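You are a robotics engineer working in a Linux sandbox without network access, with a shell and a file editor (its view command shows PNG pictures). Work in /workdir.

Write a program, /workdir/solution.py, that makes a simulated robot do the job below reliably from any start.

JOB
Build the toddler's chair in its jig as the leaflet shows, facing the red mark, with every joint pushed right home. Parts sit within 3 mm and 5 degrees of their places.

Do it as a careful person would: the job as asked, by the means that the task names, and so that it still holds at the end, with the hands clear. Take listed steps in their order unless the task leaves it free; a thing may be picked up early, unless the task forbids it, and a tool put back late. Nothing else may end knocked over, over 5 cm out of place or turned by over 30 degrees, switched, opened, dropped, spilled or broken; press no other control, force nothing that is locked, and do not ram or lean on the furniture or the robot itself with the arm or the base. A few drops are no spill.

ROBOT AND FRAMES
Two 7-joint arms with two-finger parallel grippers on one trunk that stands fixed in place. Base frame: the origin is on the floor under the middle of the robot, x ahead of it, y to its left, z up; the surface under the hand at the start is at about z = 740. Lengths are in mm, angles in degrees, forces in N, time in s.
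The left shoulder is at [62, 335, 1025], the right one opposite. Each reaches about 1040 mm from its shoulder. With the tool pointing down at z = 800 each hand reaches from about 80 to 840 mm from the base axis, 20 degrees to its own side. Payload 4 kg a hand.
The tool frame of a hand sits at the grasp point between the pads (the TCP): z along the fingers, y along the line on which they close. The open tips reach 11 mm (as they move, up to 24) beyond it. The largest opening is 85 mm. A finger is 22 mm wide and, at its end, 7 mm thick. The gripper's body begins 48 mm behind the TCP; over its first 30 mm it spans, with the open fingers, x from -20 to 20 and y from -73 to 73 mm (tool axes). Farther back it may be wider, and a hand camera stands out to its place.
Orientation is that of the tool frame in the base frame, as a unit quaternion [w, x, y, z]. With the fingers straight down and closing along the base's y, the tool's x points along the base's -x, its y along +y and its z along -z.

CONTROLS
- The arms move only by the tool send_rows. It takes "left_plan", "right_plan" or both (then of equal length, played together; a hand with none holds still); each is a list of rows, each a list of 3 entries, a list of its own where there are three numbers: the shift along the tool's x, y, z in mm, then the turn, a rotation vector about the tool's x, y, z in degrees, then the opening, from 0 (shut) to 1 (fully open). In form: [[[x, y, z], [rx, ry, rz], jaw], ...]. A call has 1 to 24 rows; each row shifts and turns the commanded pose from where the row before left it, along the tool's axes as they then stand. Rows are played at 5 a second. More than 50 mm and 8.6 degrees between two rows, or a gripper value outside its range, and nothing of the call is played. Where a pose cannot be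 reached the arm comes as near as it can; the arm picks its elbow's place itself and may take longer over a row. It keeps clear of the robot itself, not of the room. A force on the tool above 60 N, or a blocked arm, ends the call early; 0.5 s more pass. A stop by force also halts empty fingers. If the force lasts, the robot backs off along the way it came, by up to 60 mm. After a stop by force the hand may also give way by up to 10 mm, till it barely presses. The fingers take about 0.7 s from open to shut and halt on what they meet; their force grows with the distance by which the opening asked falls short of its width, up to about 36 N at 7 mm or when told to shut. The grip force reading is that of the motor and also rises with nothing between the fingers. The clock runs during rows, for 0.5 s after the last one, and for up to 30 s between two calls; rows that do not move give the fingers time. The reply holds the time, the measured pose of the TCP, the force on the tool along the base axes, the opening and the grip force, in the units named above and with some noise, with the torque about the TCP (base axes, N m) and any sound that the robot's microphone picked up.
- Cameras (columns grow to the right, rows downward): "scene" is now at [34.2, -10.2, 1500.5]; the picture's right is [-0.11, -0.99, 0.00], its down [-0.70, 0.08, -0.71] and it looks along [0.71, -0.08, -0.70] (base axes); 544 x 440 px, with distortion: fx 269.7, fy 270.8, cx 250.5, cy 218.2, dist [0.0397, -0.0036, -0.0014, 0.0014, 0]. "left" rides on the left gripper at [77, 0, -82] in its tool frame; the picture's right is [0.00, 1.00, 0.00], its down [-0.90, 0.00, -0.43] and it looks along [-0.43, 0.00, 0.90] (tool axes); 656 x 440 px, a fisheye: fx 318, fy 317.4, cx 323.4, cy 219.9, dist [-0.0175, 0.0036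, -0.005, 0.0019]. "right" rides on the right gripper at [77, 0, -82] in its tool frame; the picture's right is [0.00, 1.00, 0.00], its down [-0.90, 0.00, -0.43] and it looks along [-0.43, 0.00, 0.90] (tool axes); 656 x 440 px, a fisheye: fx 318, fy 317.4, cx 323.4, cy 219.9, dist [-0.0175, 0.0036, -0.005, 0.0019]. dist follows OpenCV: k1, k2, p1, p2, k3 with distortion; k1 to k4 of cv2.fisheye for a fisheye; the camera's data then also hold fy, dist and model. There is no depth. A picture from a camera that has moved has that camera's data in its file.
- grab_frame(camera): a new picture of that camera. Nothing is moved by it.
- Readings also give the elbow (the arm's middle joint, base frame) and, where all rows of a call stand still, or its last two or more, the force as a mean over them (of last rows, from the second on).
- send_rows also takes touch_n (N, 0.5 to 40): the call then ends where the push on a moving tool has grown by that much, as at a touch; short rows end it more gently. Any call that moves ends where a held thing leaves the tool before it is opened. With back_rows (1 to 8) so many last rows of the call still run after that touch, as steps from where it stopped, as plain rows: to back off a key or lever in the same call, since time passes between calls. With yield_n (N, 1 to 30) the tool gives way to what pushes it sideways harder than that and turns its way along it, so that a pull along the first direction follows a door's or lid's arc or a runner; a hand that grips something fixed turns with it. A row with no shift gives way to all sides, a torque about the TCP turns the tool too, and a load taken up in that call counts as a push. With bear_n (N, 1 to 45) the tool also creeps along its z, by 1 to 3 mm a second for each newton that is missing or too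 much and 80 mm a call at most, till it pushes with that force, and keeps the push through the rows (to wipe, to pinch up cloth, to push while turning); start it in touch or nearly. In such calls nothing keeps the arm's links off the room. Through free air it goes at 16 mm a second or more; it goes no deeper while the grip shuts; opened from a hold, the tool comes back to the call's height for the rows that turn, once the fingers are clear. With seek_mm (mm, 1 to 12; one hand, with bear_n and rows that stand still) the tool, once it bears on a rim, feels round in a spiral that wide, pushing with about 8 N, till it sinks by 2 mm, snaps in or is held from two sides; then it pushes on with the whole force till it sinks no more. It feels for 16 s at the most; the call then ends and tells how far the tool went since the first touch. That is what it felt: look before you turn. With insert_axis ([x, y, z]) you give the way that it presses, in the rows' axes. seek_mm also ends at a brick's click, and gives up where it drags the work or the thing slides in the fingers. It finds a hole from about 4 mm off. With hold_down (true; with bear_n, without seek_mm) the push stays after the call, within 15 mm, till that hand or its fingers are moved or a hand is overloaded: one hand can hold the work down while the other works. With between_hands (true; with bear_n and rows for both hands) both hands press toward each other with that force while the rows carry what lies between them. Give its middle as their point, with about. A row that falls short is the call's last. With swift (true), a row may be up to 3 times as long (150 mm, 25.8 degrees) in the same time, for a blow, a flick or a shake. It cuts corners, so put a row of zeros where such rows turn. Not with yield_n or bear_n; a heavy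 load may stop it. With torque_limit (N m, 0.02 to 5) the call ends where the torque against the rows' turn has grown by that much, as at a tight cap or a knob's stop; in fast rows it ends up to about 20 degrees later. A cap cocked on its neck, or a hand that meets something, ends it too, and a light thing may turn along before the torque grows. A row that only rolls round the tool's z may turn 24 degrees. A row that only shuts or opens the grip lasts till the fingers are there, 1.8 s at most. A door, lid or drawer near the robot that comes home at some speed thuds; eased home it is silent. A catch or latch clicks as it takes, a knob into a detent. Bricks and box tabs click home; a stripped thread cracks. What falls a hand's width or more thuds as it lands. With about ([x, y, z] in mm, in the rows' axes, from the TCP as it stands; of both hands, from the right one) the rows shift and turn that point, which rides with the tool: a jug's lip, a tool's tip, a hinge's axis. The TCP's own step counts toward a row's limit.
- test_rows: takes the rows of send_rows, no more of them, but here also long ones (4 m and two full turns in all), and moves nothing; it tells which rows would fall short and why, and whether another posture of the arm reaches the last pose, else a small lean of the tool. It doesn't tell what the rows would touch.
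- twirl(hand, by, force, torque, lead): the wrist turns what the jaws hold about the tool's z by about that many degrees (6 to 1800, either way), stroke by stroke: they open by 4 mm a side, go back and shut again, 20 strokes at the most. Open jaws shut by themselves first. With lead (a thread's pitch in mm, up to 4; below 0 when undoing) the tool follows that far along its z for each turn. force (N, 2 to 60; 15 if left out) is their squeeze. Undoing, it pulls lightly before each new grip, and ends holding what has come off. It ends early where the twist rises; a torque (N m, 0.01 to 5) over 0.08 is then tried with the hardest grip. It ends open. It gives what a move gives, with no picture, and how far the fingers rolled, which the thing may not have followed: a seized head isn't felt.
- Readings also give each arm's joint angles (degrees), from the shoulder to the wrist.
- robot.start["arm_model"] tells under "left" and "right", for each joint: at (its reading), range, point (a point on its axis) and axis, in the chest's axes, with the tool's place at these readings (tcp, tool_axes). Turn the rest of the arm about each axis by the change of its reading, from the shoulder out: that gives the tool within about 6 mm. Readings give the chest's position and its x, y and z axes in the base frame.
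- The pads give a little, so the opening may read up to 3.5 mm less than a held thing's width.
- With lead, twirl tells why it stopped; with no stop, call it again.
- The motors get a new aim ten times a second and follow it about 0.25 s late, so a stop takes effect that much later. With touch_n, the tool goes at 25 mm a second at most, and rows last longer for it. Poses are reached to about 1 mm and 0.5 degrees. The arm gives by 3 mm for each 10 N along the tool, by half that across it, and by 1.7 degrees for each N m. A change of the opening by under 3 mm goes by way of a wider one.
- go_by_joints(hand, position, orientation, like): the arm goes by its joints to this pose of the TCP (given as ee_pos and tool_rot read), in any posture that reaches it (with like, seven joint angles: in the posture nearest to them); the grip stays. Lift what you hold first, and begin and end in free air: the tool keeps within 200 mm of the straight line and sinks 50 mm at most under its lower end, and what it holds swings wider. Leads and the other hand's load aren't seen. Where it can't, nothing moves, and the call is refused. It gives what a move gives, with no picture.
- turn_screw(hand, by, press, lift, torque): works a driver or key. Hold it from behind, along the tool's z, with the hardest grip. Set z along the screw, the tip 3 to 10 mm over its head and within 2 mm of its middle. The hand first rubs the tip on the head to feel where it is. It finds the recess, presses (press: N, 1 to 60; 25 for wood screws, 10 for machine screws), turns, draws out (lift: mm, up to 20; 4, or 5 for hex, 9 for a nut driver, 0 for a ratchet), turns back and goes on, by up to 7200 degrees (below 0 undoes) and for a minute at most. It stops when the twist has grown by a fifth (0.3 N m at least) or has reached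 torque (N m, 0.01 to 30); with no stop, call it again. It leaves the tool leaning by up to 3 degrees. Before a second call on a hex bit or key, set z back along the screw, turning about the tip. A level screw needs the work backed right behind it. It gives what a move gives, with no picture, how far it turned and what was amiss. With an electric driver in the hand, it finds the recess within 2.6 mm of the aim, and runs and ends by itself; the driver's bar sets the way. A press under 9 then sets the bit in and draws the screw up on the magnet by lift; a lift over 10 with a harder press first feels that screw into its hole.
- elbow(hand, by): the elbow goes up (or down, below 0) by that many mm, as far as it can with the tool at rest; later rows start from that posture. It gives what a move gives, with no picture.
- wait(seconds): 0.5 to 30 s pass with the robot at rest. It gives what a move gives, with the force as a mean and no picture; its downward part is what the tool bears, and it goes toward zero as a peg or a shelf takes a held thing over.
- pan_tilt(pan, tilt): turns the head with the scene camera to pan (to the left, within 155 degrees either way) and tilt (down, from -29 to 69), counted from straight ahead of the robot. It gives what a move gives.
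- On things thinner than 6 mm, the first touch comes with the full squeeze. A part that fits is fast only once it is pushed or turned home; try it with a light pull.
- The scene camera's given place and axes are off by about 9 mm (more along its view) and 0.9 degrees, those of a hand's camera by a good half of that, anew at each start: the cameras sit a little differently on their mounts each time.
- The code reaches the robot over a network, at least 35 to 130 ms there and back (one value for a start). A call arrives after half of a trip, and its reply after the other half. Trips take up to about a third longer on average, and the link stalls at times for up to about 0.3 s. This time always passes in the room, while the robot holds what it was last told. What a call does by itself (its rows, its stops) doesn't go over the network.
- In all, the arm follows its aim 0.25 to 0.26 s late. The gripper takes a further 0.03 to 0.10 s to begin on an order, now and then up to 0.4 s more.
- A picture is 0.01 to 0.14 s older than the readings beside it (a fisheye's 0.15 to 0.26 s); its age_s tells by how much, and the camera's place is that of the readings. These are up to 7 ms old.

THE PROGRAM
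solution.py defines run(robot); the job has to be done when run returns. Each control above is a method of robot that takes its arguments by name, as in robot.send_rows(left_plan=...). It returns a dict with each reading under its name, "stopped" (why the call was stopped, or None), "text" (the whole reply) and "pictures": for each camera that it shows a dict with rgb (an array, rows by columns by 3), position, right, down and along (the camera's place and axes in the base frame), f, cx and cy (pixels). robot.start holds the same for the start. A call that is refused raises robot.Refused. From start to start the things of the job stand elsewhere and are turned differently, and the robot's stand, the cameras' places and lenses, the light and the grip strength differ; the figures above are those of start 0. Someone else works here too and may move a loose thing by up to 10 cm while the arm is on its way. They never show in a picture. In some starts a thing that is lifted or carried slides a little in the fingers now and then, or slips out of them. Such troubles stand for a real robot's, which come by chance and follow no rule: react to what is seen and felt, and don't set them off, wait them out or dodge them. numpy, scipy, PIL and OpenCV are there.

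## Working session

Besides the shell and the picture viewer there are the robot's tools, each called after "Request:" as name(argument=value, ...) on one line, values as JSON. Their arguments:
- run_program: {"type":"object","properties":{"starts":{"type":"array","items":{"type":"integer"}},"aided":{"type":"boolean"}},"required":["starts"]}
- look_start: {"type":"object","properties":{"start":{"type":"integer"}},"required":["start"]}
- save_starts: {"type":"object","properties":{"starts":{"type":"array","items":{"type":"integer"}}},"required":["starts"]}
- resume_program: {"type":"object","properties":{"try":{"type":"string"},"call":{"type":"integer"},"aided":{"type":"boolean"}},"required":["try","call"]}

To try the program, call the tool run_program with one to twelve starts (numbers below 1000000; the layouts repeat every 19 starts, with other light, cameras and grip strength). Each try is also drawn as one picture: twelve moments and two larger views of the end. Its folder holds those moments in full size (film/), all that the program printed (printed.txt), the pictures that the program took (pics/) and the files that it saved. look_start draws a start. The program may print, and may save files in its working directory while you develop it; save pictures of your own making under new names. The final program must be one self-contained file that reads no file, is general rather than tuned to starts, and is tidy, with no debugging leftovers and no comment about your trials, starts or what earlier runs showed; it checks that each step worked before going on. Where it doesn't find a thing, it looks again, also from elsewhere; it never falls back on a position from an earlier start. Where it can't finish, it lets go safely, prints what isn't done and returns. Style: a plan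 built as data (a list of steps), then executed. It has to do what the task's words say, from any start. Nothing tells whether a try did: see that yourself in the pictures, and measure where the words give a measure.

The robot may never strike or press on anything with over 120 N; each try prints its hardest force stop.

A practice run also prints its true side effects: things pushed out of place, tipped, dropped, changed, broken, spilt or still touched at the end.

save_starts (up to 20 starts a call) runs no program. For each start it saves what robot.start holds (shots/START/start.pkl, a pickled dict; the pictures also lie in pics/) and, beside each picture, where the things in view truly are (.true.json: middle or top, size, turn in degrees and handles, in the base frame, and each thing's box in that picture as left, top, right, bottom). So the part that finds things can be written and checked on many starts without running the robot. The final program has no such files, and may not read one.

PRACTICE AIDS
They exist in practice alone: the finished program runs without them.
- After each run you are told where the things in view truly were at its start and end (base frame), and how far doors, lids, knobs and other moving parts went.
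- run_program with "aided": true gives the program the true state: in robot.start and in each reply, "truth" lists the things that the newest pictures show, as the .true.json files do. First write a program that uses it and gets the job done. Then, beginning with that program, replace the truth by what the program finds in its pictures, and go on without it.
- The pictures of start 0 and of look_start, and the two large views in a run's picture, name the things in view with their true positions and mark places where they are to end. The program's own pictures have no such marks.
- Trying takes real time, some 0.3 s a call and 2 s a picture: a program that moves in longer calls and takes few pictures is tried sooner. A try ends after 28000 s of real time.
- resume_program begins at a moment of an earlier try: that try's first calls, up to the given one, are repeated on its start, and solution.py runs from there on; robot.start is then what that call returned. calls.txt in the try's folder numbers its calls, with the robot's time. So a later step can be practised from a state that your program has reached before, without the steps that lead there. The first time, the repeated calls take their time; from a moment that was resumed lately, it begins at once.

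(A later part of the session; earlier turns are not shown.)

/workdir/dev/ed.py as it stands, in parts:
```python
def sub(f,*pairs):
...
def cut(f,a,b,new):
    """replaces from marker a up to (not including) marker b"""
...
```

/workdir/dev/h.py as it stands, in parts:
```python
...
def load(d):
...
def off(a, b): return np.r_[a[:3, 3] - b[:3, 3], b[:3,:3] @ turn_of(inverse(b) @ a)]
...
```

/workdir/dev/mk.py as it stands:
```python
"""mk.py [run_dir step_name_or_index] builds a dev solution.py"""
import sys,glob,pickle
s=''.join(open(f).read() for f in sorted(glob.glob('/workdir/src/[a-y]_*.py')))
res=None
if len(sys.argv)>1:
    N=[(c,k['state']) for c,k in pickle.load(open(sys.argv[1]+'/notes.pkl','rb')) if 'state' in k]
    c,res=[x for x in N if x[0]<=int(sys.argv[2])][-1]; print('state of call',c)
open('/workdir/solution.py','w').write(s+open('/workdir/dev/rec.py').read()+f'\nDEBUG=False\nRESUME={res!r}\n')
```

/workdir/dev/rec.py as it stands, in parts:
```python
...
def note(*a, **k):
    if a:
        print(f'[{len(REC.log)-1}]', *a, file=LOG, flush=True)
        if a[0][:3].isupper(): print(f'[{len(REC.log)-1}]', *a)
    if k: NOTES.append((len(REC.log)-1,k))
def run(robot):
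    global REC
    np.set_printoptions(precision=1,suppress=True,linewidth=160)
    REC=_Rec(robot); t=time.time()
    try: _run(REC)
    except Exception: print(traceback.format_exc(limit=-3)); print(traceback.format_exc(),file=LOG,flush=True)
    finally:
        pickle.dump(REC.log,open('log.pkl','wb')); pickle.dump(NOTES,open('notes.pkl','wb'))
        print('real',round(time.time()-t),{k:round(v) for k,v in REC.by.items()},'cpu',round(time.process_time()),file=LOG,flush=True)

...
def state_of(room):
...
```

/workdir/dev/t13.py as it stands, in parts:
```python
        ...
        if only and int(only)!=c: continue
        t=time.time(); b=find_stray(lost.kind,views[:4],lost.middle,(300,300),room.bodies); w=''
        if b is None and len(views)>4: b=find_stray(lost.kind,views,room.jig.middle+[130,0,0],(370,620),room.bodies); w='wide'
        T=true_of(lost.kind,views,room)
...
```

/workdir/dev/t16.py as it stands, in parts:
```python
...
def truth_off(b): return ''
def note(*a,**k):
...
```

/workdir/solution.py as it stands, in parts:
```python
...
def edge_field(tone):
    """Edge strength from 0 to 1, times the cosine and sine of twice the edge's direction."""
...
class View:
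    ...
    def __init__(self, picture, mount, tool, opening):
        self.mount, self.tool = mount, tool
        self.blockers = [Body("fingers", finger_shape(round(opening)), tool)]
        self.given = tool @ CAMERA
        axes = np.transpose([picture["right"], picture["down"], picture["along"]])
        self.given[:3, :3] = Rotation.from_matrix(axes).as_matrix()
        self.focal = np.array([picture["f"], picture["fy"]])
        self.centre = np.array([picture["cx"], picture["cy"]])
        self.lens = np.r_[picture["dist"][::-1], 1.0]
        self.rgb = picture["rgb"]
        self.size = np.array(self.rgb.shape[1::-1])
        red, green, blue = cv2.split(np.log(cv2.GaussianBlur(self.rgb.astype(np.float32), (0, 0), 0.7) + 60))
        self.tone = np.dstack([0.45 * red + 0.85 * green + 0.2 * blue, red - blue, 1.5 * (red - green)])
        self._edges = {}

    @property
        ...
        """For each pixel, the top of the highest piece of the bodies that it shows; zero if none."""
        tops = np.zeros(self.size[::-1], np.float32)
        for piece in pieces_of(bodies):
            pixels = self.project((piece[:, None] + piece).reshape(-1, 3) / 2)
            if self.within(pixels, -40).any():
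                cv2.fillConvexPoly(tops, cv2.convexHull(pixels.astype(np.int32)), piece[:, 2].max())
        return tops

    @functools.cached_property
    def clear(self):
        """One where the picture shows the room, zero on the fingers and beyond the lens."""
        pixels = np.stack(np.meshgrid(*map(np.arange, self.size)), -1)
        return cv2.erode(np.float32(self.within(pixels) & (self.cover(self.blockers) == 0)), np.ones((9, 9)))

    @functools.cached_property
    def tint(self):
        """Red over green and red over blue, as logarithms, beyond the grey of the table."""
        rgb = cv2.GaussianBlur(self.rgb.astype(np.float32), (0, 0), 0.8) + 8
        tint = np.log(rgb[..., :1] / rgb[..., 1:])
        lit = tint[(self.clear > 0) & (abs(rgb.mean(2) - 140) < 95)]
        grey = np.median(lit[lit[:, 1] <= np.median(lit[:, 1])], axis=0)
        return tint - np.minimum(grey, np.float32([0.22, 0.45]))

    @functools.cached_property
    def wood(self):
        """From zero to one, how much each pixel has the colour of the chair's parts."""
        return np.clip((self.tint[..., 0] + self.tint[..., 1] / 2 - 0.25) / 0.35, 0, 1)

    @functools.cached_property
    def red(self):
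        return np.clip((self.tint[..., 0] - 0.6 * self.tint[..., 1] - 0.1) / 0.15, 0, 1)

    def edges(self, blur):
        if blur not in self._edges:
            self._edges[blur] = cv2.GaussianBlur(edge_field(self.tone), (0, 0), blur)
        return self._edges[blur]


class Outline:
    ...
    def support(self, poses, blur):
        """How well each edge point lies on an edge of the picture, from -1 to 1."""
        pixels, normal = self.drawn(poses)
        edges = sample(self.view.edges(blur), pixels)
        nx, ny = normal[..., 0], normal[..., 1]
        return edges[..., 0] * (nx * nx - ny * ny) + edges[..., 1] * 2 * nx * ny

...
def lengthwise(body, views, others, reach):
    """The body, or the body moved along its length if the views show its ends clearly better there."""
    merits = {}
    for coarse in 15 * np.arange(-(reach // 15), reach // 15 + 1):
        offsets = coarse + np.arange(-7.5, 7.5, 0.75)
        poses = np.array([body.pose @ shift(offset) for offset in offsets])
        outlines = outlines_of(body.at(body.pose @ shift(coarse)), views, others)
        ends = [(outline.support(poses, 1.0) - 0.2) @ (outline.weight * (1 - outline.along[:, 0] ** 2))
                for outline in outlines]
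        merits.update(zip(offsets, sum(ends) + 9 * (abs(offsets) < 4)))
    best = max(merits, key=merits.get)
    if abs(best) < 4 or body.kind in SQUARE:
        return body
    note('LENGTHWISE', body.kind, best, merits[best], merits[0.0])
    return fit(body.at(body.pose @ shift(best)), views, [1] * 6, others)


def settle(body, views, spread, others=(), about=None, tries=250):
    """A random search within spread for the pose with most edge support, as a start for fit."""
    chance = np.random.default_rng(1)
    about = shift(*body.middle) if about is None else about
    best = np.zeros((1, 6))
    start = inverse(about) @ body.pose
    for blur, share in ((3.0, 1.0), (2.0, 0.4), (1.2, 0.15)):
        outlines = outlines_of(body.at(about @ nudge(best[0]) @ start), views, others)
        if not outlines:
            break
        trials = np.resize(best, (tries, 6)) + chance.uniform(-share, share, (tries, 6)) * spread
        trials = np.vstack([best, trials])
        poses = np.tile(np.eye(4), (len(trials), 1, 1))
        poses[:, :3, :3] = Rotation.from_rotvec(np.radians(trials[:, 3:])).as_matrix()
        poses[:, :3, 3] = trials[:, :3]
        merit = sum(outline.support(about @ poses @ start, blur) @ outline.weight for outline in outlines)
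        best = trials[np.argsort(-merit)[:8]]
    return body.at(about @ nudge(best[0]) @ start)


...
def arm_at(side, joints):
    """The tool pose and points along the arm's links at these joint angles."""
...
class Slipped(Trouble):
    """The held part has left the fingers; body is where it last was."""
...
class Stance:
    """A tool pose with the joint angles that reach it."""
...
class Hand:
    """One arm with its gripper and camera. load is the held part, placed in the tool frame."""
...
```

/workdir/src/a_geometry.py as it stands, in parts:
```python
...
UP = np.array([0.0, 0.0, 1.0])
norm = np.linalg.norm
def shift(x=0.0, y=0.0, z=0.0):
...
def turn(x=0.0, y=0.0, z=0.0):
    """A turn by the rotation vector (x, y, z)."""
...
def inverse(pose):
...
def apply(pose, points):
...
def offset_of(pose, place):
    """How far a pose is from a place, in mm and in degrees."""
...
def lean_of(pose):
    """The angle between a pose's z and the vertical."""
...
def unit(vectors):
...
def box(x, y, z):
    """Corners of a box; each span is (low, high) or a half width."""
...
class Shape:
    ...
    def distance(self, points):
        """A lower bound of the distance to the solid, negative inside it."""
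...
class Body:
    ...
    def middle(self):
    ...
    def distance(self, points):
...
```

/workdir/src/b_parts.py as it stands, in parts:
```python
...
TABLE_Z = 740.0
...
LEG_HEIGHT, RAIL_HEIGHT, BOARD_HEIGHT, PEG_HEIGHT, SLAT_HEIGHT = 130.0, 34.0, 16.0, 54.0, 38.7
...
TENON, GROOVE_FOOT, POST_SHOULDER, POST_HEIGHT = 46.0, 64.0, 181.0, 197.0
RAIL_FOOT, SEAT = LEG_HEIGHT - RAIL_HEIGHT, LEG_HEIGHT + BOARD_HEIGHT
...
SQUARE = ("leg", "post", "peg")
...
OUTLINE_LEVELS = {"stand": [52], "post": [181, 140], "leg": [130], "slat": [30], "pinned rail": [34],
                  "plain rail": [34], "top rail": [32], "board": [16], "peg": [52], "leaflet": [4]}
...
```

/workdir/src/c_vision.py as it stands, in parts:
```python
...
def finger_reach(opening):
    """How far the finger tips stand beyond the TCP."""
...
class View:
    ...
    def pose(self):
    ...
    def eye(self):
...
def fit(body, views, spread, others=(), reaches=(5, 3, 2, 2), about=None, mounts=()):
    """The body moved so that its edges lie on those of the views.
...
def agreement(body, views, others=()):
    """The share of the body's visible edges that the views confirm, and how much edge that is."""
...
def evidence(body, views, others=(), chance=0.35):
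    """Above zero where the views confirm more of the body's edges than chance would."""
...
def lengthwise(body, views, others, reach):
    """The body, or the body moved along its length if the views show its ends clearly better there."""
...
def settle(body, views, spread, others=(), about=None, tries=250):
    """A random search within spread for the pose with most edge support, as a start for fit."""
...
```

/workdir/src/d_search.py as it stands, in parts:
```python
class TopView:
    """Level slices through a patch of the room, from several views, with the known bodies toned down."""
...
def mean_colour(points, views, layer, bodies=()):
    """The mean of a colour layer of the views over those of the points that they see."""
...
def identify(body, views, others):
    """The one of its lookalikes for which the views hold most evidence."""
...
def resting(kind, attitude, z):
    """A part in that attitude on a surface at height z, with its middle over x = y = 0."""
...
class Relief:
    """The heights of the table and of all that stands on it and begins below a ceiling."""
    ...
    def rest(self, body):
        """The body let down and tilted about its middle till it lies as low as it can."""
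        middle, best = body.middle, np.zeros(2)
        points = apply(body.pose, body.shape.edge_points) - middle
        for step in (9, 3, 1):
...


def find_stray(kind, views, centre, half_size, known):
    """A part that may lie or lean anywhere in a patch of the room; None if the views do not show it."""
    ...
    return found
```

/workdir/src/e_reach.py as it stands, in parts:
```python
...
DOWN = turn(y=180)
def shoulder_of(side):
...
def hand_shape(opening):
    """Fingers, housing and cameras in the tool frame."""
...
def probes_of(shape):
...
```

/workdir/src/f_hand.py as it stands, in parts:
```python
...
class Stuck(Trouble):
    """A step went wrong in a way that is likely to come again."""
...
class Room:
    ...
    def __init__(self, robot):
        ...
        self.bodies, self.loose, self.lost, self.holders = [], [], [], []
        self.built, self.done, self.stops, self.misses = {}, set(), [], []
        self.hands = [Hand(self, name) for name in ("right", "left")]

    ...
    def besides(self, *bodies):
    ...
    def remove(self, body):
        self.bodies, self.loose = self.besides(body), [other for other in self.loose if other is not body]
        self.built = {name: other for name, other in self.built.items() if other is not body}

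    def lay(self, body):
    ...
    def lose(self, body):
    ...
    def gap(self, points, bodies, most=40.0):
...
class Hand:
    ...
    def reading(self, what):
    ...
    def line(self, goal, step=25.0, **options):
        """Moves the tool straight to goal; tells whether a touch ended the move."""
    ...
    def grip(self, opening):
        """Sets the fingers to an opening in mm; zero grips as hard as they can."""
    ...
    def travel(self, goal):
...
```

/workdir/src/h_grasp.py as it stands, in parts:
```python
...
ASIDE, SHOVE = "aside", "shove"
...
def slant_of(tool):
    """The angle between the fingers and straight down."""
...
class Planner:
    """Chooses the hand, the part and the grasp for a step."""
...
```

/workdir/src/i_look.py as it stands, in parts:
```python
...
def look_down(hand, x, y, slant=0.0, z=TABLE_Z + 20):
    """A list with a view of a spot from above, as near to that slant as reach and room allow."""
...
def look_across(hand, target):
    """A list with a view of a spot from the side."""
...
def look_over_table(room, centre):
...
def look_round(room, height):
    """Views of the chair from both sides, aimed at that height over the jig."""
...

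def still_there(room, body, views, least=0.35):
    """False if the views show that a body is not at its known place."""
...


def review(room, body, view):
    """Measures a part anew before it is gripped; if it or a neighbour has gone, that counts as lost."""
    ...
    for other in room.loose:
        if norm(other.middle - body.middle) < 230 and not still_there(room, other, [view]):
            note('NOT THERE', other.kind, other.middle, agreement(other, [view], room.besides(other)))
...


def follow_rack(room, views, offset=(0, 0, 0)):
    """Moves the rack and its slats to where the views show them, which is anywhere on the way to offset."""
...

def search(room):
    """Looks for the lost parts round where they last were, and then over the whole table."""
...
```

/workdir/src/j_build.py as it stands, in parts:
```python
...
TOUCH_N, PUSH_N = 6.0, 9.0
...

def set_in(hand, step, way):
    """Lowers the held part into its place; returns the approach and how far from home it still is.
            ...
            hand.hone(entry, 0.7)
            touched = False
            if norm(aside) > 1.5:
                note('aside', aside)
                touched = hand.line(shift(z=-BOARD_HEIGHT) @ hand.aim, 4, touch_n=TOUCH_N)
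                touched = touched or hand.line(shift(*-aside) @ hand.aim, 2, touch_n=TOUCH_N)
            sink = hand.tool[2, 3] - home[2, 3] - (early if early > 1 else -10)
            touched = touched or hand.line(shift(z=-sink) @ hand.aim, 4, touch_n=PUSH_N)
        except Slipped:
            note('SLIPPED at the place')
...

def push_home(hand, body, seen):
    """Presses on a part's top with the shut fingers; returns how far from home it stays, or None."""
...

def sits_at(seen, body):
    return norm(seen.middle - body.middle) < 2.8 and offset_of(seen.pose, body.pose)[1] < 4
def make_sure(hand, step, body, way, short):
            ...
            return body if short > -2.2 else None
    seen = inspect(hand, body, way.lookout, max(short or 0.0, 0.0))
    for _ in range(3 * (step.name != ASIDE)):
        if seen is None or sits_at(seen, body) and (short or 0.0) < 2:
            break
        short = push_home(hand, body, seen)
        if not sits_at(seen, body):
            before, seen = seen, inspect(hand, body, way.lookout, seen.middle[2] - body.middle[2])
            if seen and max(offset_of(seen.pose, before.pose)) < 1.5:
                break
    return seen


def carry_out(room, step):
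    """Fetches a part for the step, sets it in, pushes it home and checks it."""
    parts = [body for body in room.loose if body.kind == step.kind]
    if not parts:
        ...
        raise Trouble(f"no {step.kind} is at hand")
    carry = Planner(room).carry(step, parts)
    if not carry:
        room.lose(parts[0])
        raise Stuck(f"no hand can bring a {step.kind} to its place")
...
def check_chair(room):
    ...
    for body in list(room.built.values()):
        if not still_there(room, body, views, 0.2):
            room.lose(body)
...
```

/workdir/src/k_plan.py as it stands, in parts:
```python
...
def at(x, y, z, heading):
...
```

```bash
cd /workdir; export OMP_NUM_THREADS=1; cp -r src tmp/src_bak2; cat > tmp/e.py <<'E'
exec(open('/workdir/dev/ed.py').read())
sub('j','''def set_in(hand, step, way):''','''def pass_rim(hand, sink, along):
    """Lowers a long part just past the rims of its two joints; False if it stays on them.

    An end that stands on its rim twists the hand, and is slid off before the other end can wedge.
    """
    across = np.cross(UP, along)
    idle = hand.reading("torque") @ across
    if hand.line(shift(z=-sink) @ hand.aim, 4, touch_n=PUSH_N):
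        return False
    start, twist = hand.aim, hand.reading("torque") @ across - idle
    if abs(twist) < 0.11:
        return True
    for away, aside in ((1.3, 0), (2.6, 0), (1.3, 2), (1.3, -2), (-1.3, 0)):
        hand.line(shift(*away * np.sign(twist) * along + aside * across) @ start)
        note('CAUGHT', hand.load.kind, round(twist, 2), away, aside, round(hand.reading("torque") @ across - idle, 2), hand.reading('ft_force'))
        if (hand.reading("torque") @ across - idle) / twist < 0.45:
            return True
    return False


def lower(hand, step, home, early, aside):
    """Takes the held part down from over its joint, which may be offset at first; tells whether it touched."""
    if norm(aside) > 1.5:
        note('aside', aside)
        if (hand.line(shift(z=-BOARD_HEIGHT) @ hand.aim, 4, touch_n=TOUCH_N)
                or hand.line(shift(*-aside) @ hand.aim, 2, touch_n=TOUCH_N)):
            return True
    past_rim = step.depth - 5 - (POST_HEIGHT - POST_SHOULDER) * (step.kind == "slat")
    if step.kind not in SQUARE and past_rim > early:
        if not pass_rim(hand, hand.tool[2, 3] - home[2, 3] - past_rim, step.place[:3, 0]):
            return True
    sink = hand.tool[2, 3] - home[2, 3] - (early if early > 1 else -10)
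    return hand.line(shift(z=-sink) @ hand.aim, 4, touch_n=PUSH_N)


def set_in(hand, step, way):''',
'''            touched = False
            if norm(aside) > 1.5:
                note('aside', aside)
                touched = hand.line(shift(z=-BOARD_HEIGHT) @ hand.aim, 4, touch_n=TOUCH_N)
                touched = touched or hand.line(shift(*-aside) @ hand.aim, 2, touch_n=TOUCH_N)
            sink = hand.tool[2, 3] - home[2, 3] - (early if early > 1 else -10)
            touched = touched or hand.line(shift(z=-sink) @ hand.aim, 4, touch_n=PUSH_N)
''','''            touched = lower(hand, step, home, early, aside)
''')
cut('j','def push_home(','def sits_at(','''def push_for(hand, top, rise):
    """The stance over a spot from which the shut fingers can press on it, and their pose there; or None."""
    room, inward = hand.room, unit((shoulder_of(hand.side) - top) * [1, 1, 0])
    probes, options = probes_of(hand_shape(0)), []
    for slant, heading, yaw in itertools.product(range(0, 60, 10), (0, -25, 25), range(0, 360, 30)):
        tool = turn(*slant * apply(turn(z=heading), np.cross(UP, inward))) @ turn(z=yaw) @ DOWN
        tips = apply(tool, box(11, 7, (finger_reach(0),) * 2))
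        lowest = tips[tips[:, 2] < tips[:, 2].min() + 2]
        tool = shift(*top - [*lowest.mean(0)[:2], tips[:, 2].min()]) @ tool
        stance = hand.stance(shift(z=rise + 14) @ tool)
        gaps = (room.gap(apply(tool, probes) + z * UP, room.bodies, 8) for z in np.arange(6, rise + 20, 12))
        if stance and hand.stance(shift(z=-14) @ tool) and all(gap > 4 for gap in gaps):
            options.append((slant + abs(stance.joints - hand.joints).max() / 4, stance, tool))
    return min(options, key=lambda option: option[0])[1:] if options else None


def push_home(hand, body, seen):
    """Presses on a part's top, toward its higher end; returns how far from home it stays, or None."""
    slope = seen.pose[2, 0] * (body.kind not in SQUARE)
    for toward in (55, 18, 0) if abs(slope) > 0.03 else (0,):
        spot = body.middle + toward * np.sign(slope) * seen.pose[:3, 0] * [1, 1, 0]
        column = spot + np.outer(np.arange(0, 120, 0.25), UP)
        rise = max(seen.middle[2] - body.middle[2], 0.0) + toward * abs(slope)
        push = push_for(hand, column[body.distance(column) < 0][-1], rise)
        if push:
            stance, tool = push
            hand.grip(0)
            hand.travel(stance)
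            touched = hand.line(shift(z=-14) @ tool, 4, touch_n=PUSH_N)
            short = hand.tool[2, 3] - tool[2, 3]
            note('pushed', touched, round(slant_of(tool)), off(hand.tool, tool)[:3])
            hand.line(stance.tool, 10)
            return short
    note('NO PUSH')
    return None


def inspect(hand, body, lookout, rise):
    """Where a part that was set in really is, or None; it may stand up to rise short of home."""
    others, tilt = hand.room.besides(body), 4 + min(rise, 24) / 4
    hand.travel(lookout)
    hand.grip(85)
    views, seen, shares = [], None, [0.0]
    for look in (lambda: [hand.look()], lambda: look_across(hand, body.middle),
                 lambda: look_down(hand, *body.middle[:2], -20, body.middle[2] - 100)):
        views += look()
        raised = settle(body.at(shift(z=rise / 2) @ body.pose), views, [3, 3, 4 + rise / 2, tilt, tilt, 2],
                        others, tries=700)
        options = [fit(body, views, [1, 1, 0.2, 0.1, 0.1, 0.5], others), fit(raised, views, [2] * 6, others)]
        shares = [agreement(option, views, others)[0] for option in options]
        seen = options[int(shares[1] > shares[0] + 0.05 and max(offset_of(options[1].pose, body.pose)) > 4.5)]
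        seen = lengthwise(seen, views, others, 100)
        note('placed', off(seen.pose, body.pose), np.round(shares, 2).tolist(), truth_off(body), placed=(seen.kind, body.pose, seen.pose))
        if max(shares) > 0.45 and sits_at(seen, body):
            break
    return seen if max(shares) > 0.4 else None


''')
cut('j','    seen = inspect(hand, body, way.lookout, max(short or','def carry_out(','''    seen = inspect(hand, body, way.lookout, max(short or 0.0, 0.0))
    for _ in range(3 * (step.name != ASIDE)):
        if seen is None or sits_at(seen, body) and (short or 0.0) < 2:
            break
        before, short = seen, push_home(hand, body, seen)
        if not sits_at(seen, body) or (short or 0.0) > 3:
            seen = inspect(hand, body, way.lookout, max(seen.middle[2] - body.middle[2], short or 0.0))
            if seen and max(offset_of(seen.pose, before.pose)) < 1.5:
                break
    if seen and step.name != ASIDE and sits_at(seen, body) and (short or 0.0) > 4:
        return body.at(shift(z=short) @ body.pose)
    return seen


''')
sub('j','''    carry = Planner(room).carry(step, parts)
''','''    in_the_way = [body for body in parts if over_jig(room, body)]
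    carry = Planner(room).carry(step, in_the_way or parts)
''','''def carry_out(room, step):''','''def over_jig(room, body):
    return (abs(apply(inverse(room.jig.pose) @ body.pose, body.shape.skin)[:, :2]).max(1) < 125).any()


def carry_out(room, step):''','room.lose(parts[0])','room.lose((in_the_way or parts)[0])')
cut('d','def find_stray(','','''def track_down(body, views, known):
    """The body refitted near a rough guess, and the evidence that a wooden part of its kind is there."""
    spread = [5, 5, 6, 6, 6, 20] if body.kind in SQUARE else [6, 6, 6, 20, 6, 4]
    body = settle(body, views, spread, known, body.pose @ shift(*body.shape.middle), 600)
    seen = fit(identify(fit(body, views, [4] * 6, known), views, known), views, [2] * 6, known, (2, 2))
    wooden = mean_colour(apply(seen.pose, seen.shape.skin), views, "wood", known) > 0.5
    if wooden and seen.kind == body.kind and not any(map(seen.overlaps, known)):
        return seen, evidence(seen, views, known, 0.45)
    return body, -np.inf


def find_stray(lost, views, centre, half_size, known):
    """A part that may lie or lean anywhere in a patch of the room; None if the views do not show it."""
    options = [track_down(lost, views, known)]
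    if options[0][1] > 30 and agreement(options[0][0], views, known)[0] > 0.63:
        return options[0][0]
    top = TopView(views, centre, half_size, known)
    framed = any(body.kind.endswith("rail") and body.pose[2, 3] > TABLE_Z + RAIL_FOOT for body in known)
    for floor, attitude in itertools.product([0, 18, 42] + [SEAT + 10] * framed, (np.eye(4), turn(x=90))):
        sought, relief = resting(lost.kind, attitude, TABLE_Z + floor), Relief(known, TABLE_Z + floor + 30)
        height = apply(sought.pose, sought.shape.corners)[:, 2].max()
        levels = [height] if attitude[2, 2] < 0.5 else TABLE_Z + floor + np.array(OUTLINE_LEVELS[lost.kind])
        for guess in top.search(sought, levels, 3):
            rested = relief.rest(guess)
            options.append(track_down(rested if norm(rested.middle - guess.middle) < 25 else guess, views, known))
    options.sort(key=lambda option: -option[1])
    options += [track_down(body, views, known) for body, _ in options[:3]]
    found, merit = max(options, key=lambda option: option[1])
    return found if merit > 30 else None


''')
sub('d','points = apply(body.pose, body.shape.edge_points) - middle','points = apply(body.pose, np.vstack([body.shape.edge_points, body.shape.skin])) - middle')
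cut('i','def still_there(','def review(','''def still_there(body, views, others, least=0.35):
    """False if the views show that a body is not at or very near its known place."""
    share, amount = agreement(body, views, others)
    if share > least or amount < 60:
        return True
    return agreement(fit(body, views, [1.5, 1.5, 0.3, 3, 3, 1], others, (3, 2, 2)), views, others)[0] > least + 0.15


''')
sub('i','not still_there(room, other, [view]):','not still_there(other, [view], room.besides(other)):')
sub('j','still_there(room, body, views, 0.2)','still_there(body, views, room.besides(body), 0.2)')
cut('i','def search(room):','','''def recover(room, views, centre, half_size):
    """Finds the lost parts in the views, and those that something has moved; of the built ones, only the last few can have moved."""
    doubted = [body for body in room.loose if not still_there(body, views, room.besides(body))]
    doubted += [body for body in list(room.built.values())[-4:] if not still_there(body, views, room.besides(body), 0.25)]
    known = room.besides(*doubted)
    for body in room.lost + doubted:
        if body in doubted: note('NOT THERE', body.kind, body.middle, np.round(agreement(body, views, known), 2).tolist())
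        stays = body in doubted and still_there(body, views, known)
        seen = None if stays else find_stray(body, views, centre, half_size, known)
        if seen:
            note('FOUND', seen.kind, seen.middle, seen.middle - body.middle, 'lean', round(lean_of(seen.pose)), np.round(agreement(seen, views, known), 2).tolist(), truth_off(seen))
            room.remove(body)
            room.lay(seen)
            known.append(seen)
        elif stays or body in room.built.values():
            known.append(body)
        else:
            room.lose(body)
    room.views = views


def search(room):
    """Looks for the lost parts round where they last were, and then over the whole table."""
    x, y, _ = room.lost[0].middle + [60 * room.vain_searches, 0, 0]
    note('== search', room.lost[0].kind, room.lost[0].middle, state=state_of(room))
    hand = room.hands[int(y > room.jig.middle[1])]
    hand.grip(85)
    views = [view for beyond, aside, slant in ((-40, 0, -25), (0, 130, 0), (40, 0, 15), (0, -130, 0))
             for view in look_down(hand, x + beyond, y + aside, slant)]
    if room.rack:
        follow_rack(room, views)
    recover(room, views, (x, y), (300, 300))
    if room.lost:
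        views = views + look_over_table(room, room.jig.middle + 50 * room.vain_searches) + look_round(room, 0)
        recover(room, views, room.jig.middle + [130, 0, 0], (370, 620))
    room.vain_searches = (room.vain_searches + 1) * bool(room.lost)
    if room.lost:
        raise Stuck(f"a {room.lost[0].kind} is nowhere to be seen")


''')
sub('f','''        self.built, self.done, self.stops, self.misses = {}, set(), [], []
''','''        self.built, self.done, self.stops, self.misses, self.vain_searches = {}, set(), [], [], 0
''','''        self.bodies, self.loose = self.besides(body), [other for other in self.loose if other is not body]
''','''        self.bodies, self.loose, self.lost = ([other for other in bodies if other is not body]
                                              for bodies in (self.bodies, self.loose, self.lost))
''')
sub('/workdir/dev/t13.py','find_stray(lost.kind,views[:4]','find_stray(lost,views[:4]','find_stray(lost.kind,views,','find_stray(lost,views,')
E
python tmp/e.py; (python dev/t13.py runs/022_start9:307 runs/022_start5:510 runs/017_start0 runs/017_start3 runs/017_start18:58 runs/020_start14:81 runs/020_start18:394 runs/020_start18:499 > tmp/o1 2>&1 &  python dev/t13.py runs/022_start6 runs/022_start14 runs/022_start9:413 runs/022_start8:357 runs/022_start8:556 > tmp/o2 2>&1; wait); cat tmp/o1 tmp/o2
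```

```text
022_start9 307 board 14  true [([484.0, 18.0, 907.0], 26)] err [-0.4  0.5 -0.5] (26, [0.66, 2451.96]) 28s
022_start5 510 slat 15  true [] err [] (6, [0.68, 1369.12]) 1s
017_start0 149 plain rail 4  true [([623.0, -215.0, 770.0], 9)] err [ 0.1  0.4 -0.1] (9, [0.77, 511.06]) 17s
017_start0 235 pinned rail 4  true [([810.0, -76.0, 749.0], 90)] err [-0.1  0.5  0.8] (90, [0.82, 776.15]) 25s
017_start3 98 leg 3  true [([657.0, 14.0, 777.0], 90)] err [0.4 0.3 0.3] (90, [0.79, 527.01]) 14s
017_start18 58 leg 4  true [([718.0, -97.0, 759.0], 90)] err [-0.5  0.9  0.6] (90, [0.7, 583.92]) 16s
020_start14 81 leg 3  true [([484.0, -212.0, 759.0], 90)] err [0.2 0.4 0.9] (90, [0.83, 391.06]) 14s
020_start18 394 board 15 wide true [([682.0, 286.0, 748.0], 0)] err [ 0.1  0.8 -0.1] (0, [0.75, 1879.61]) 112s
020_start18 499 peg 3  true [([620.0, -358.0, 746.0], 90)] err [-0.1  0.9  0.4] (90, [0.76, 197.91]) 8s
022_start6 252 board 4  true [([553.0, 255.0, 748.0], 0)] err [0.  0.2 0.1] (1, [0.77, 919.54]) 32s
022_start6 301 board 4  true [([525.0, 275.0, 748.0], 0)] err [ 0.5 -0.2  0.2] (1, [0.63, 846.2]) 30s
022_start6 397 peg 4  true [([581.0, -320.0, 746.0], 90)] err [ 0.7 -0.7  0. ] (90, [0.67, 279.53]) 10s
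022_start6 526 slat 4  true [] err [] (5, [0.7, 534.94]) 1s
022_start14 325 board 4  true [([728.0, 318.0, 748.0], 0)] err [-0.4  0.3  0.6] (2, [0.79, 958.76]) 31s
022_start14 418 post 4  true [([799.0, -252.0, 793.0], 90)] err [-0.7  0.2  1.5] (90, [0.78, 817.19]) 25s
022_start14 533 slat 15  true [] err [] (3, [0.53, 1182.77]) 19s
022_start9 413 board 14  true [([471.0, 17.0, 905.0], 19)] err [ 48.3 -10.8  12.1] (90, [0.6, 2255.52]) 26s
022_start8 357 pinned rail 14  true [([533.0, 99.0, 927.0], 1)] err [ 0.5 -0.   1.6] (2, [0.71, 1997.04]) 23s
022_start8 556 leg 15  true [([616.0, 106.0, 833.0], 20)] err [-177.8   53.9  -52. ] (72, [0.53, 1323.14]) 16s
```

```bash
cd /workdir; export OMP_NUM_THREADS=1; cat > tmp/e.py <<'E'
exec(open('/workdir/dev/ed.py').read())
sub('d','''        return options[0][0]
''','''        return lengthwise(options[0][0], views, known, 100)
''')
sub('c','''        self._edges = {}
''','','''    def edges(self, blur):
        if blur not in self._edges:
            self._edges[blur] = cv2.GaussianBlur(edge_field(self.tone), (0, 0), blur)
        return self._edges[blur]
''','''
@functools.lru_cache(16)
def blurred_edges(view, blur):
    return cv2.GaussianBlur(edge_field(view.tone), (0, 0), blur)
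''','self.view.edges(blur)','blurred_edges(self.view, blur)','outline.support(poses, 1.0)','outline.support(poses, 1.1)',"(1.2, 0.15)","(1.1, 0.15)",
'''    @functools.cached_property
    def tint(self):''','''    def tint(self):''','''        return tint - np.minimum(grey, np.float32([0.22, 0.45]))
''','''        return cv2.split(tint - np.minimum(grey, np.float32([0.22, 0.45])))
''','''        return np.clip((self.tint[..., 0] + self.tint[..., 1] / 2 - 0.25) / 0.35, 0, 1)
''','''        over_green, over_blue = self.tint()
        return np.clip((over_green + over_blue / 2 - 0.25) / 0.35, 0, 1)
''','''        return np.clip((self.tint[..., 0] - 0.6 * self.tint[..., 1] - 0.1) / 0.15, 0, 1)
''','''        over_green, over_blue = self.tint()
        return np.clip((over_green - 0.6 * over_blue - 0.1) / 0.15, 0, 1)
''')
sub('/workdir/dev/rec.py',"'cpu',round(time.process_time()),","'cpu',round(time.process_time()),'MB',__import__('resource').getrusage(0).ru_maxrss//1000,")
open('/workdir/dev/rec.py','a').write('''
_swing = Hand.swing
_rng = np.random.default_rng()
def _torture(self, stance):
    if self.load and _rng.random() < TORTURE * min(1, norm(stance.tool[:3, 3] - self.tool[:3, 3]) / 400):
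        mid = self.joints + _rng.random() * (stance.joints - self.joints)
        tool = arm_at(self.side, mid)[0]
        if tool[0, 3] > self.room.jig.middle[0] - 60 - 60 * (self.load.kind not in SQUARE):
            with contextlib.suppress(Refused): _swing(self, Stance(tool, mid))
            fallen, self.load = self.held, None
            self.grip(min(85, self.opening + 7)); self.grip(0)
            note('let fall', fallen.kind, fallen.middle)
            raise Slipped(fallen)
    _swing(self, stance)
Hand.swing = _torture
''')
sub('/workdir/dev/mk.py',"DEBUG=False","TORTURE={__import__(\"os\").environ.get(\"TORTURE\",0)}")
sub('/workdir/dev/rec.py',"if a[0][:3].isupper():","if a[0].startswith('TROUBLE'):")
E
python tmp/e.py; grep -n "\.edges(" src/*.py dev/*.py; TORTURE=0.3 python dev/mk.py; tail -3 solution.py; cat dev/t8.py; /usr/bin/time -v python dev/t13.py runs/022_start6:526 2>&1 | egrep "slat|Maxim"
```

```text
TORTURE=0.3
RESUME=None
exec(open('dev/h.py').read())
DEBUG=True
from collections import Counter
for s in map(int,sys.argv[1:]):
    L,V,jig=load_cal(s); T=start_truth(s)
    t=time.time()
    F=find_kit(V,jig); wall=find_wall(V,jig)
    c=Counter(b.kind for b in F)
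    print('START',s,'t',round(time.time()-t),'missing',{k:n-c[k] for k,n,*_ in KIT if n!=c[k]},'wall',round(wall.pose[1,3]-jig.pose[1,3]),[(b.pose[:2,3]-jig.pose[:2,3]).round() for b in F if b.kind=='leaflet'],'min agr',min((round(float(agreement(b,V,[x for x in F if x is not b])[0]),2),b.kind) for b in F if b.kind!='rack'))
    for b in F:
        
        X=[x for x in T if x.kind==b.kind]
        if not X: continue
        x=min(X,key=lambda x:norm(x.middle-b.middle)); per={'leg':360,'post':360,'peg':90}.get(b.kind,180)
        dy=(turn_of(inverse(x.pose)@b.pose)[2]+per/2)%per-per/2
        if norm(x.pose[:2,3]-b.pose[:2,3])>2 or abs(dy)>5: print('   off',desc(b),round(norm(x.pose[:2,3]-b.pose[:2,3]),1),round(dy,1))
    pickle.dump([(b.kind,b.pose) for b in [jig,wall]+F],open(f'tmp/kit{s}.pkl','wb'))
```

Request:
run_program(starts=[7,10,11,12,13,15], aided=true)

```text
start 7: the program ran to its end; ended at 878 s after 364 calls; force stops 0; side effects: tc rail1 was dropped, not set down; picture: runs/023_start7/film.png
truly, at the start (base frame, mm): slotted leg middle [398.0, -139.0, 805.0], turned -29.0 degrees; slotted leg middle [361.0, 27.0, 805.0], turned -44.0 degrees; slotted leg middle [401.0, -226.0, 805.0], turned 28.0 degrees; slotted leg middle [458.0, -432.0, 805.0], turned -56.0 degrees; plain rail middle [459.0, -173.0, 757.0], turned -87.0 degrees; plain rail middle [572.0, -178.0, 757.0], turned -94.0 degrees; pinned rail middle [615.0, -185.0, 765.0], turned 86.0 degrees; pinned rail middle [851.0, -88.0, 765.0], turned -88.0 degrees; seat board middle [390.0, 403.0, 748.0], turned -92.0 degrees; seat board middle [507.0, 469.0, 748.0], turned -89.0 degrees; seat board middle [585.0, 395.0, 748.0], turned -89.0 degrees; seat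 board middle [669.0, 384.0, 748.0], turned -90.0 degrees; square peg middle [495.0, -330.0, 793.0], turned -90.0 degrees; square peg middle [550.0, -330.0, 793.0], turned -90.0 degrees; grooved post middle [625.0, -330.0, 844.0], turned -90.0 degrees; grooved post middle [690.0, -330.0, 844.0], turned 90.0 degrees
truly, at the end (base frame, mm): slotted leg middle [625.0, 10.0, 823.0], turned 90.0 degrees; slotted leg middle [625.0, 200.0, 823.0], turned -180.0 degrees; slotted leg middle [435.0, 200.0, 823.0], turned -90.0 degrees; slotted leg middle [435.0, 10.0, 823.0], turned 0.0 degrees; plain rail middle [625.0, 104.0, 871.0], turned 90.0 degrees; plain rail middle [819.0, -107.0, 749.0], turned -84.0 degrees; pinned rail middle [615.0, -185.0, 765.0], turned 86.0 degrees; pinned rail middle [852.0, -88.0, 765.0], turned -88.0 degrees; seat board middle [390.0, 403.0, 748.0], turned -92.0 degrees; seat board middle [507.0, 469.0, 748.0], turned -89.0 degrees; seat board middle [585.0, 395.0, 748.0], turned -89.0 degrees; seat board middle [669.0, 384.0, 748.0], turned -90.0 degrees; square peg middle [495.0, -330.0, 793.0], turned -90.0 degrees; square peg middle [550.0, -330.0, 793.0], turned -90.0 degrees; grooved post middle [625.0, -330.0, 844.0], turned -90.0 degrees; grooved post middle [690.0, -330.0, 844.0], turned 90.0 degrees
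[148] TROUBLE back rail: the plain rail slipped out of the fingers 
[172] TROUBLE back rail: the plain rail slipped out of the fingers 
[217] TROUBLE back rail: the plain rail slipped out of the fingers 
[242] TROUBLE back rail: the plain rail slipped out of the fingers 
[273] TROUBLE back rail: the plain rail slipped out of the fingers 
[298] TROUBLE back rail: the plain rail slipped out of the fingers 
[338] TROUBLE front rail: no hand can bring a plain rail to its place 
[351] TROUBLE front rail: no hand can bring a plain rail to its place 
[363] TROUBLE front rail: no hand can bring a plain rail to its place 
Not done: front rail, left rail, right rail, rear middle board, front middle board, back board, front board, left peg, right peg, left post, right post, lowest slat, middle slat, highest slat, top rail, putting the rack back, looking the chair over.

start 10: the program ran to its end; ended at 1537 s after 648 calls; force stops 0; side effects: none; picture: runs/023_start10/film.png
truly, at the start (base frame, mm): slotted leg middle [539.0, -515.0, 805.0], turned 177.0 degrees; slotted leg middle [423.0, -198.0, 805.0], turned -155.0 degrees; slotted leg middle [443.0, -268.0, 805.0], turned -48.0 degrees; slotted leg middle [457.0, -497.0, 805.0], turned -34.0 degrees; plain rail middle [511.0, -273.0, 757.0], turned -98.0 degrees; plain rail middle [576.0, -270.0, 757.0], turned -91.0 degrees; pinned rail middle [624.0, -269.0, 765.0], turned -99.0 degrees; pinned rail middle [681.0, -275.0, 765.0], turned -85.0 degrees; seat board middle [451.0, 353.0, 748.0], turned -94.0 degrees; seat board middle [542.0, 317.0, 748.0], turned -91.0 degrees; seat board middle [630.0, 280.0, 748.0], turned -86.0 degrees; seat board middle [721.0, 294.0, 748.0], turned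 -93.0 degrees; square peg middle [530.0, -409.0, 793.0], turned -94.0 degrees; square peg middle [585.0, -413.0, 793.0], turned -94.0 degrees; grooved post middle [660.0, -419.0, 844.0], turned -94.0 degrees; grooved post middle [725.0, -424.0, 844.0], turned 86.0 degrees
truly, at the end (base frame, mm): slotted leg middle [485.0, -90.0, 823.0], turned 0.0 degrees; slotted leg middle [675.0, 100.0, 823.0], turned -180.0 degrees; slotted leg middle [485.0, 100.0, 823.0], turned -90.0 degrees; slotted leg middle [675.0, -90.0, 823.0], turned 90.0 degrees; plain rail middle [485.0, 5.0, 871.0], turned -90.0 degrees; pinned rail middle [580.0, 100.0, 879.0], turned 0.0 degrees; pinned rail middle [580.0, -90.0, 879.0], turned -180.0 degrees; seat board middle [478.0, 177.0, 854.0], turned -113.0 degrees; seat board middle [549.0, 5.0, 896.0], turned -90.0 degrees; seat board middle [612.0, 5.0, 896.0], turned -90.0 degrees; seat board middle [675.0, 7.0, 896.0], turned -90.0 degrees; square peg middle [530.0, -409.0, 793.0], turned -94.0 degrees; square peg middle [585.0, -413.0, 793.0], turned -94.0 degrees; grooved post middle [660.0, -419.0, 844.0], turned -94.0 degrees; grooved post middle [725.0, -424.0, 844.0], turned 86.0 degrees; ladder slat middle [811.0, -212.0, 767.0], turned -114.0 degrees
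[103] TROUBLE front left leg: the leg slipped out of the fingers 
[215] TROUBLE left rail: the pinned rail slipped out of the fingers 
[242] TROUBLE left rail: the pinned rail slipped out of the fingers 
[266] TROUBLE left rail: the fingers did not close on the pinned rail 
[456] TROUBLE front board: the board slipped out of the fingers 
[501] TROUBLE front board: a board is nowhere to be seen 
[549] TROUBLE front board: a board is nowhere to be seen 
[597] TROUBLE front board: a board is nowhere to be seen 
[647] TROUBLE front board: a board is nowhere to be seen 
Not done: front board, left peg, right peg, left post, right post, lowest slat, middle slat, highest slat, top rail, putting the rack back, looking the chair over.

start 11: the program ran to its end; ended at 1060 s after 415 calls; force stops 0; side effects: none; picture: runs/023_start11/film.png
truly, at the start (base frame, mm): slotted leg middle [421.0, 27.0, 805.0], turned 80.0 degrees; slotted leg middle [421.0, -419.0, 805.0], turned 102.0 degrees; slotted leg middle [418.0, -116.0, 805.0], turned 159.0 degrees; slotted leg middle [503.0, -422.0, 805.0], turned -22.0 degrees; plain rail middle [453.0, -247.0, 757.0], turned 62.0 degrees; plain rail middle [721.0, -520.0, 757.0], turned 17.0 degrees; pinned rail middle [625.0, -231.0, 765.0], turned 62.0 degrees; pinned rail middle [483.0, -353.0, 765.0], turned 2.0 degrees; seat board middle [437.0, 289.0, 748.0], turned -87.0 degrees; seat board middle [531.0, 298.0, 748.0], turned -82.0 degrees; seat board middle [639.0, 344.0, 748.0], turned -92.0 degrees; seat board middle [720.0, 342.0, 748.0], turned -89.0 degrees; square peg middle [611.0, -397.0, 793.0], turned -90.0 degrees; square peg middle [666.0, -397.0, 793.0], turned -90.0 degrees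; grooved post middle [741.0, -398.0, 844.0], turned -90.0 degrees; grooved post middle [806.0, -399.0, 844.0], turned 90.0 degrees
truly, at the end (base frame, mm): slotted leg middle [675.0, 100.0, 823.0], turned 180.0 degrees; slotted leg middle [485.0, 100.0, 823.0], turned -90.0 degrees; slotted leg middle [675.0, -90.0, 823.0], turned 90.0 degrees; slotted leg middle [485.0, -90.0, 823.0], turned 0.0 degrees; plain rail middle [487.0, -31.0, 841.0], turned 88.0 degrees; plain rail middle [675.0, 5.0, 871.0], turned 90.0 degrees; pinned rail middle [625.0, -230.0, 765.0], turned 61.0 degrees; pinned rail middle [481.0, -353.0, 765.0], turned 2.0 degrees; seat board middle [437.0, 289.0, 748.0], turned -87.0 degrees; seat board middle [531.0, 298.0, 748.0], turned -82.0 degrees; seat board middle [639.0, 344.0, 748.0], turned -92.0 degrees; seat board middle [720.0, 342.0, 748.0], turned -89.0 degrees; square peg middle [611.0, -397.0, 793.0], turned -90.0 degrees; square peg middle [666.0, -398.0, 793.0], turned -90.0 degrees; grooved post middle [741.0, -398.0, 844.0], turned -90.0 degrees; grooved post middle [806.0, -399.0, 844.0], turned 90.0 degrees
[84] TROUBLE back right leg: the leg slipped out of the fingers 
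[220] TROUBLE front rail: the plain rail slipped out of the fingers 
[267] TROUBLE front rail: a plain rail is nowhere to be seen 
[314] TROUBLE front rail: a plain rail is nowhere to be seen 
[364] TROUBLE front rail: a plain rail is nowhere to be seen 
[414] TROUBLE front rail: a plain rail is nowhere to be seen 
Not done: front rail, left rail, right rail, rear middle board, front middle board, back board, front board, left peg, right peg, left post, right post, lowest slat, middle slat, highest slat, top rail, putting the rack back, looking the chair over.

start 12: the program ran to its end; ended at 840 s after 315 calls; force stops 0; side effects: none; picture: runs/023_start12/film.png
truly, at the start (base frame, mm): slotted leg middle [533.0, -220.0, 805.0], turned 127.0 degrees; slotted leg middle [486.0, -413.0, 805.0], turned 25.0 degrees; slotted leg middle [381.0, -126.0, 805.0], turned -33.0 degrees; slotted leg middle [378.0, -419.0, 805.0], turned 126.0 degrees; plain rail middle [453.0, -133.0, 757.0], turned -84.0 degrees; plain rail middle [599.0, -45.0, 757.0], turned -177.0 degrees; pinned rail middle [892.0, -74.0, 765.0], turned 90.0 degrees; pinned rail middle [615.0, -161.0, 765.0], turned -79.0 degrees; seat board middle [394.0, 395.0, 748.0], turned -90.0 degrees; seat board middle [494.0, 405.0, 748.0], turned -92.0 degrees; seat board middle [573.0, 413.0, 748.0], turned -92.0 degrees; seat board middle [658.0, 425.0, 748.0], turned -89.0 degrees; square peg middle [444.0, -340.0, 793.0], turned -84.0 degrees; square peg middle [499.0, -334.0, 793.0], turned -84.0 degrees; grooved post middle [574.0, -327.0, 844.0], turned -84.0 degrees; grooved post middle [639.0, -321.0, 844.0], turned 96.0 degrees
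truly, at the end (base frame, mm): slotted leg middle [625.0, 9.0, 823.0], turned 90.0 degrees; slotted leg middle [529.0, -318.0, 857.0], turned 19.0 degrees; slotted leg middle [625.0, 200.0, 823.0], turned 180.0 degrees; slotted leg middle [435.0, 200.0, 823.0], turned -90.0 degrees; plain rail middle [453.0, -133.0, 757.0], turned -84.0 degrees; plain rail middle [599.0, -45.0, 757.0], turned -177.0 degrees; pinned rail middle [892.0, -74.0, 765.0], turned 90.0 degrees; pinned rail middle [615.0, -161.0, 765.0], turned -79.0 degrees; seat board middle [394.0, 395.0, 748.0], turned -90.0 degrees; seat board middle [494.0, 405.0, 748.0], turned -92.0 degrees; seat board middle [573.0, 413.0, 748.0], turned -92.0 degrees; seat board middle [658.0, 425.0, 748.0], turned -89.0 degrees; square peg middle [444.0, -340.0, 793.0], turned -84.0 degrees; square peg middle [499.0, -334.0, 793.0], turned -84.0 degrees; grooved post middle [574.0, -327.0, 844.0], turned -84.0 degrees; grooved post middle [639.0, -321.0, 844.0], turned 96.0 degrees
[125] TROUBLE front right leg: the leg slipped out of the fingers 
[171] TROUBLE front right leg: a leg is nowhere to be seen 
[220] TROUBLE front right leg: a leg is nowhere to be seen 
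[247] TROUBLE front right leg: the fingers did not close on the leg 
[264] TROUBLE front right leg: the parts do not lie as they were last seen 
[314] TROUBLE front right leg: a leg is nowhere to be seen 
Not done: front right leg, back rail, front rail, left rail, right rail, rear middle board, front middle board, back board, front board, left peg, right peg, left post, right post, lowest slat, middle slat, highest slat, top rail, putting the rack back, looking the chair over.

start 13: the program ran to its end; ended at 1425 s after 547 calls; force stops 0; side effects: tc leg3 was dropped, not set down; tc leg2 was dropped, not set down; tc leg1 was dropped, not set down; picture: runs/023_start13/film.png
truly, at the start (base frame, mm): slotted leg middle [422.0, -116.0, 805.0], turned 88.0 degrees; slotted leg middle [404.0, -30.0, 805.0], turned 10.0 degrees; slotted leg middle [749.0, -421.0, 805.0], turned 16.0 degrees; slotted leg middle [443.0, -332.0, 805.0], turned 89.0 degrees; plain rail middle [471.0, -191.0, 757.0], turned -91.0 degrees; plain rail middle [559.0, -121.0, 757.0], turned 87.0 degrees; pinned rail middle [609.0, -167.0, 765.0], turned -95.0 degrees; pinned rail middle [673.0, -167.0, 765.0], turned -76.0 degrees; seat board middle [441.0, 441.0, 748.0], turned -89.0 degrees; seat board middle [522.0, 435.0, 748.0], turned -88.0 degrees; seat board middle [629.0, 449.0, 748.0], turned -83.0 degrees; seat board middle [723.0, 405.0, 748.0], turned -89.0 degrees; square peg middle [600.0, -346.0, 793.0], turned -89.0 degrees; square peg middle [655.0, -344.0, 793.0], turned -89.0 degrees; grooved post middle [730.0, -342.0, 844.0], turned -89.0 degrees; grooved post middle [795.0, -340.0, 844.0], turned 91.0 degrees
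truly, at the end (base frame, mm): slotted leg middle [675.0, 10.0, 823.0], turned 90.0 degrees; slotted leg middle [477.0, 285.0, 805.0], turned 39.0 degrees; slotted leg middle [739.0, -281.0, 759.0], turned -8.0 degrees; slotted leg middle [675.0, 200.0, 823.0], turned 180.0 degrees; plain rail middle [471.0, -191.0, 757.0], turned -91.0 degrees; plain rail middle [556.0, -120.0, 757.0], turned 87.0 degrees; pinned rail middle [574.0, -160.0, 765.0], turned -93.0 degrees; pinned rail middle [711.0, -154.0, 749.0], turned -82.0 degrees; seat board middle [441.0, 441.0, 748.0], turned -89.0 degrees; seat board middle [522.0, 435.0, 748.0], turned -88.0 degrees; seat board middle [629.0, 449.0, 748.0], turned -83.0 degrees; seat board middle [723.0, 405.0, 748.0], turned -89.0 degrees; square peg middle [600.0, -346.0, 793.0], turned -88.0 degrees; square peg middle [655.0, -345.0, 793.0], turned -88.0 degrees; grooved post middle [731.0, -343.0, 844.0], turned -90.0 degrees; grooved post middle [795.0, -341.0, 844.0], turned 92.0 degrees
[63] TROUBLE back left leg: the leg slipped out of the fingers 
[104] TROUBLE back left leg: the parts do not lie as they were last seen 
[116] TROUBLE back left leg: the leg slipped out of the fingers 
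[165] TROUBLE back right leg: the leg slipped out of the fingers 
[189] TROUBLE back right leg: the leg slipped out of the fingers 
[211] TROUBLE back right leg: the leg slipped out of the fingers 
[227] TROUBLE back right leg: the parts do not lie as they were last seen 
[259] TROUBLE back right leg: the leg is not where it was put 
[301] TROUBLE front left leg: the parts do not lie as they were last seen 
[332] TROUBLE front left leg: the parts do not lie as they were last seen 
[345] TROUBLE front left leg: the leg slipped out of the fingers 
[372] TROUBLE front left leg: the fingers did not close on the leg 
[399] TROUBLE front left leg: the leg slipped out of the fingers 
[424] TROUBLE front left leg: the leg slipped out of the fingers 
[442] TROUBLE front left leg: the parts do not lie as they were last seen 
[531] TROUBLE front left leg: the leg does not go into its place 
Not done: front left leg, front right leg, back rail, front rail, left rail, right rail, rear middle board, front middle board, back board, front board, left peg, right peg, left post, right post, lowest slat, middle slat, highest slat, top rail, putting the rack back, looking the chair over.

start 15: the program ran to its end; ended at 1164 s after 546 calls; force stops 0; side effects: none; picture: runs/023_start15/film.png
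truly, at the start (base frame, mm): slotted leg middle [417.0, -96.0, 805.0], turned 30.0 degrees; slotted leg middle [436.0, -439.0, 805.0], turned 75.0 degrees; slotted leg middle [445.0, -584.0, 805.0], turned -88.0 degrees; slotted leg middle [683.0, -579.0, 805.0], turned 178.0 degrees; plain rail middle [675.0, -297.0, 757.0], turned -80.0 degrees; plain rail middle [573.0, -319.0, 757.0], turned -64.0 degrees; pinned rail middle [839.0, -156.0, 765.0], turned -26.0 degrees; pinned rail middle [879.0, -518.0, 765.0], turned 57.0 degrees; seat board middle [448.0, 350.0, 748.0], turned -80.0 degrees; seat board middle [550.0, 253.0, 748.0], turned -87.0 degrees; seat board middle [644.0, 265.0, 748.0], turned -87.0 degrees; seat board middle [726.0, 262.0, 748.0], turned -88.0 degrees; square peg middle [540.0, -471.0, 793.0], turned -86.0 degrees; square peg middle [594.0, -468.0, 793.0], turned -86.0 degrees; grooved post middle [669.0, -463.0, 844.0], turned -86.0 degrees; grooved post middle [734.0, -458.0, 844.0], turned 94.0 degrees
truly, at the end (base frame, mm): slotted leg middle [675.0, 50.0, 823.0], turned -180.0 degrees; slotted leg middle [675.0, -140.0, 823.0], turned 90.0 degrees; slotted leg middle [485.0, 50.0, 823.0], turned -90.0 degrees; slotted leg middle [485.0, -140.0, 823.0], turned 0.0 degrees; plain rail middle [485.0, -45.0, 871.0], turned -90.0 degrees; pinned rail middle [580.0, 50.0, 879.0], turned 0.0 degrees; pinned rail middle [580.0, -140.0, 879.0], turned -180.0 degrees; seat board middle [548.0, -45.0, 896.0], turned -90.0 degrees; seat board middle [612.0, -45.0, 896.0], turned -90.0 degrees; seat board middle [675.0, -45.0, 896.0], turned -90.0 degrees; seat board middle [485.0, -45.0, 896.0], turned -90.0 degrees; square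 peg middle [639.0, -307.0, 746.0], turned -61.0 degrees; square peg middle [604.0, -66.0, 931.0], turned -5.0 degrees; grooved post middle [669.0, -463.0, 844.0], turned -86.0 degrees; grooved post middle [734.0, -458.0, 844.0], turned 94.0 degrees; ladder slat middle [775.0, -320.0, 767.0], turned -89.0 degrees
[103] TROUBLE front left leg: the leg slipped out of the fingers 
[364] TROUBLE left peg: the peg slipped out of the fingers 
[390] TROUBLE left peg: the peg slipped out of the fingers 
[441] TROUBLE left peg: a peg is nowhere to be seen 
[492] TROUBLE left peg: a peg is nowhere to be seen 
[545] TROUBLE left peg: a peg is nowhere to be seen 
Not done: left peg, right peg, left post, right post, lowest slat, middle slat, highest slat, top rail, putting the rack back, looking the chair over.
```

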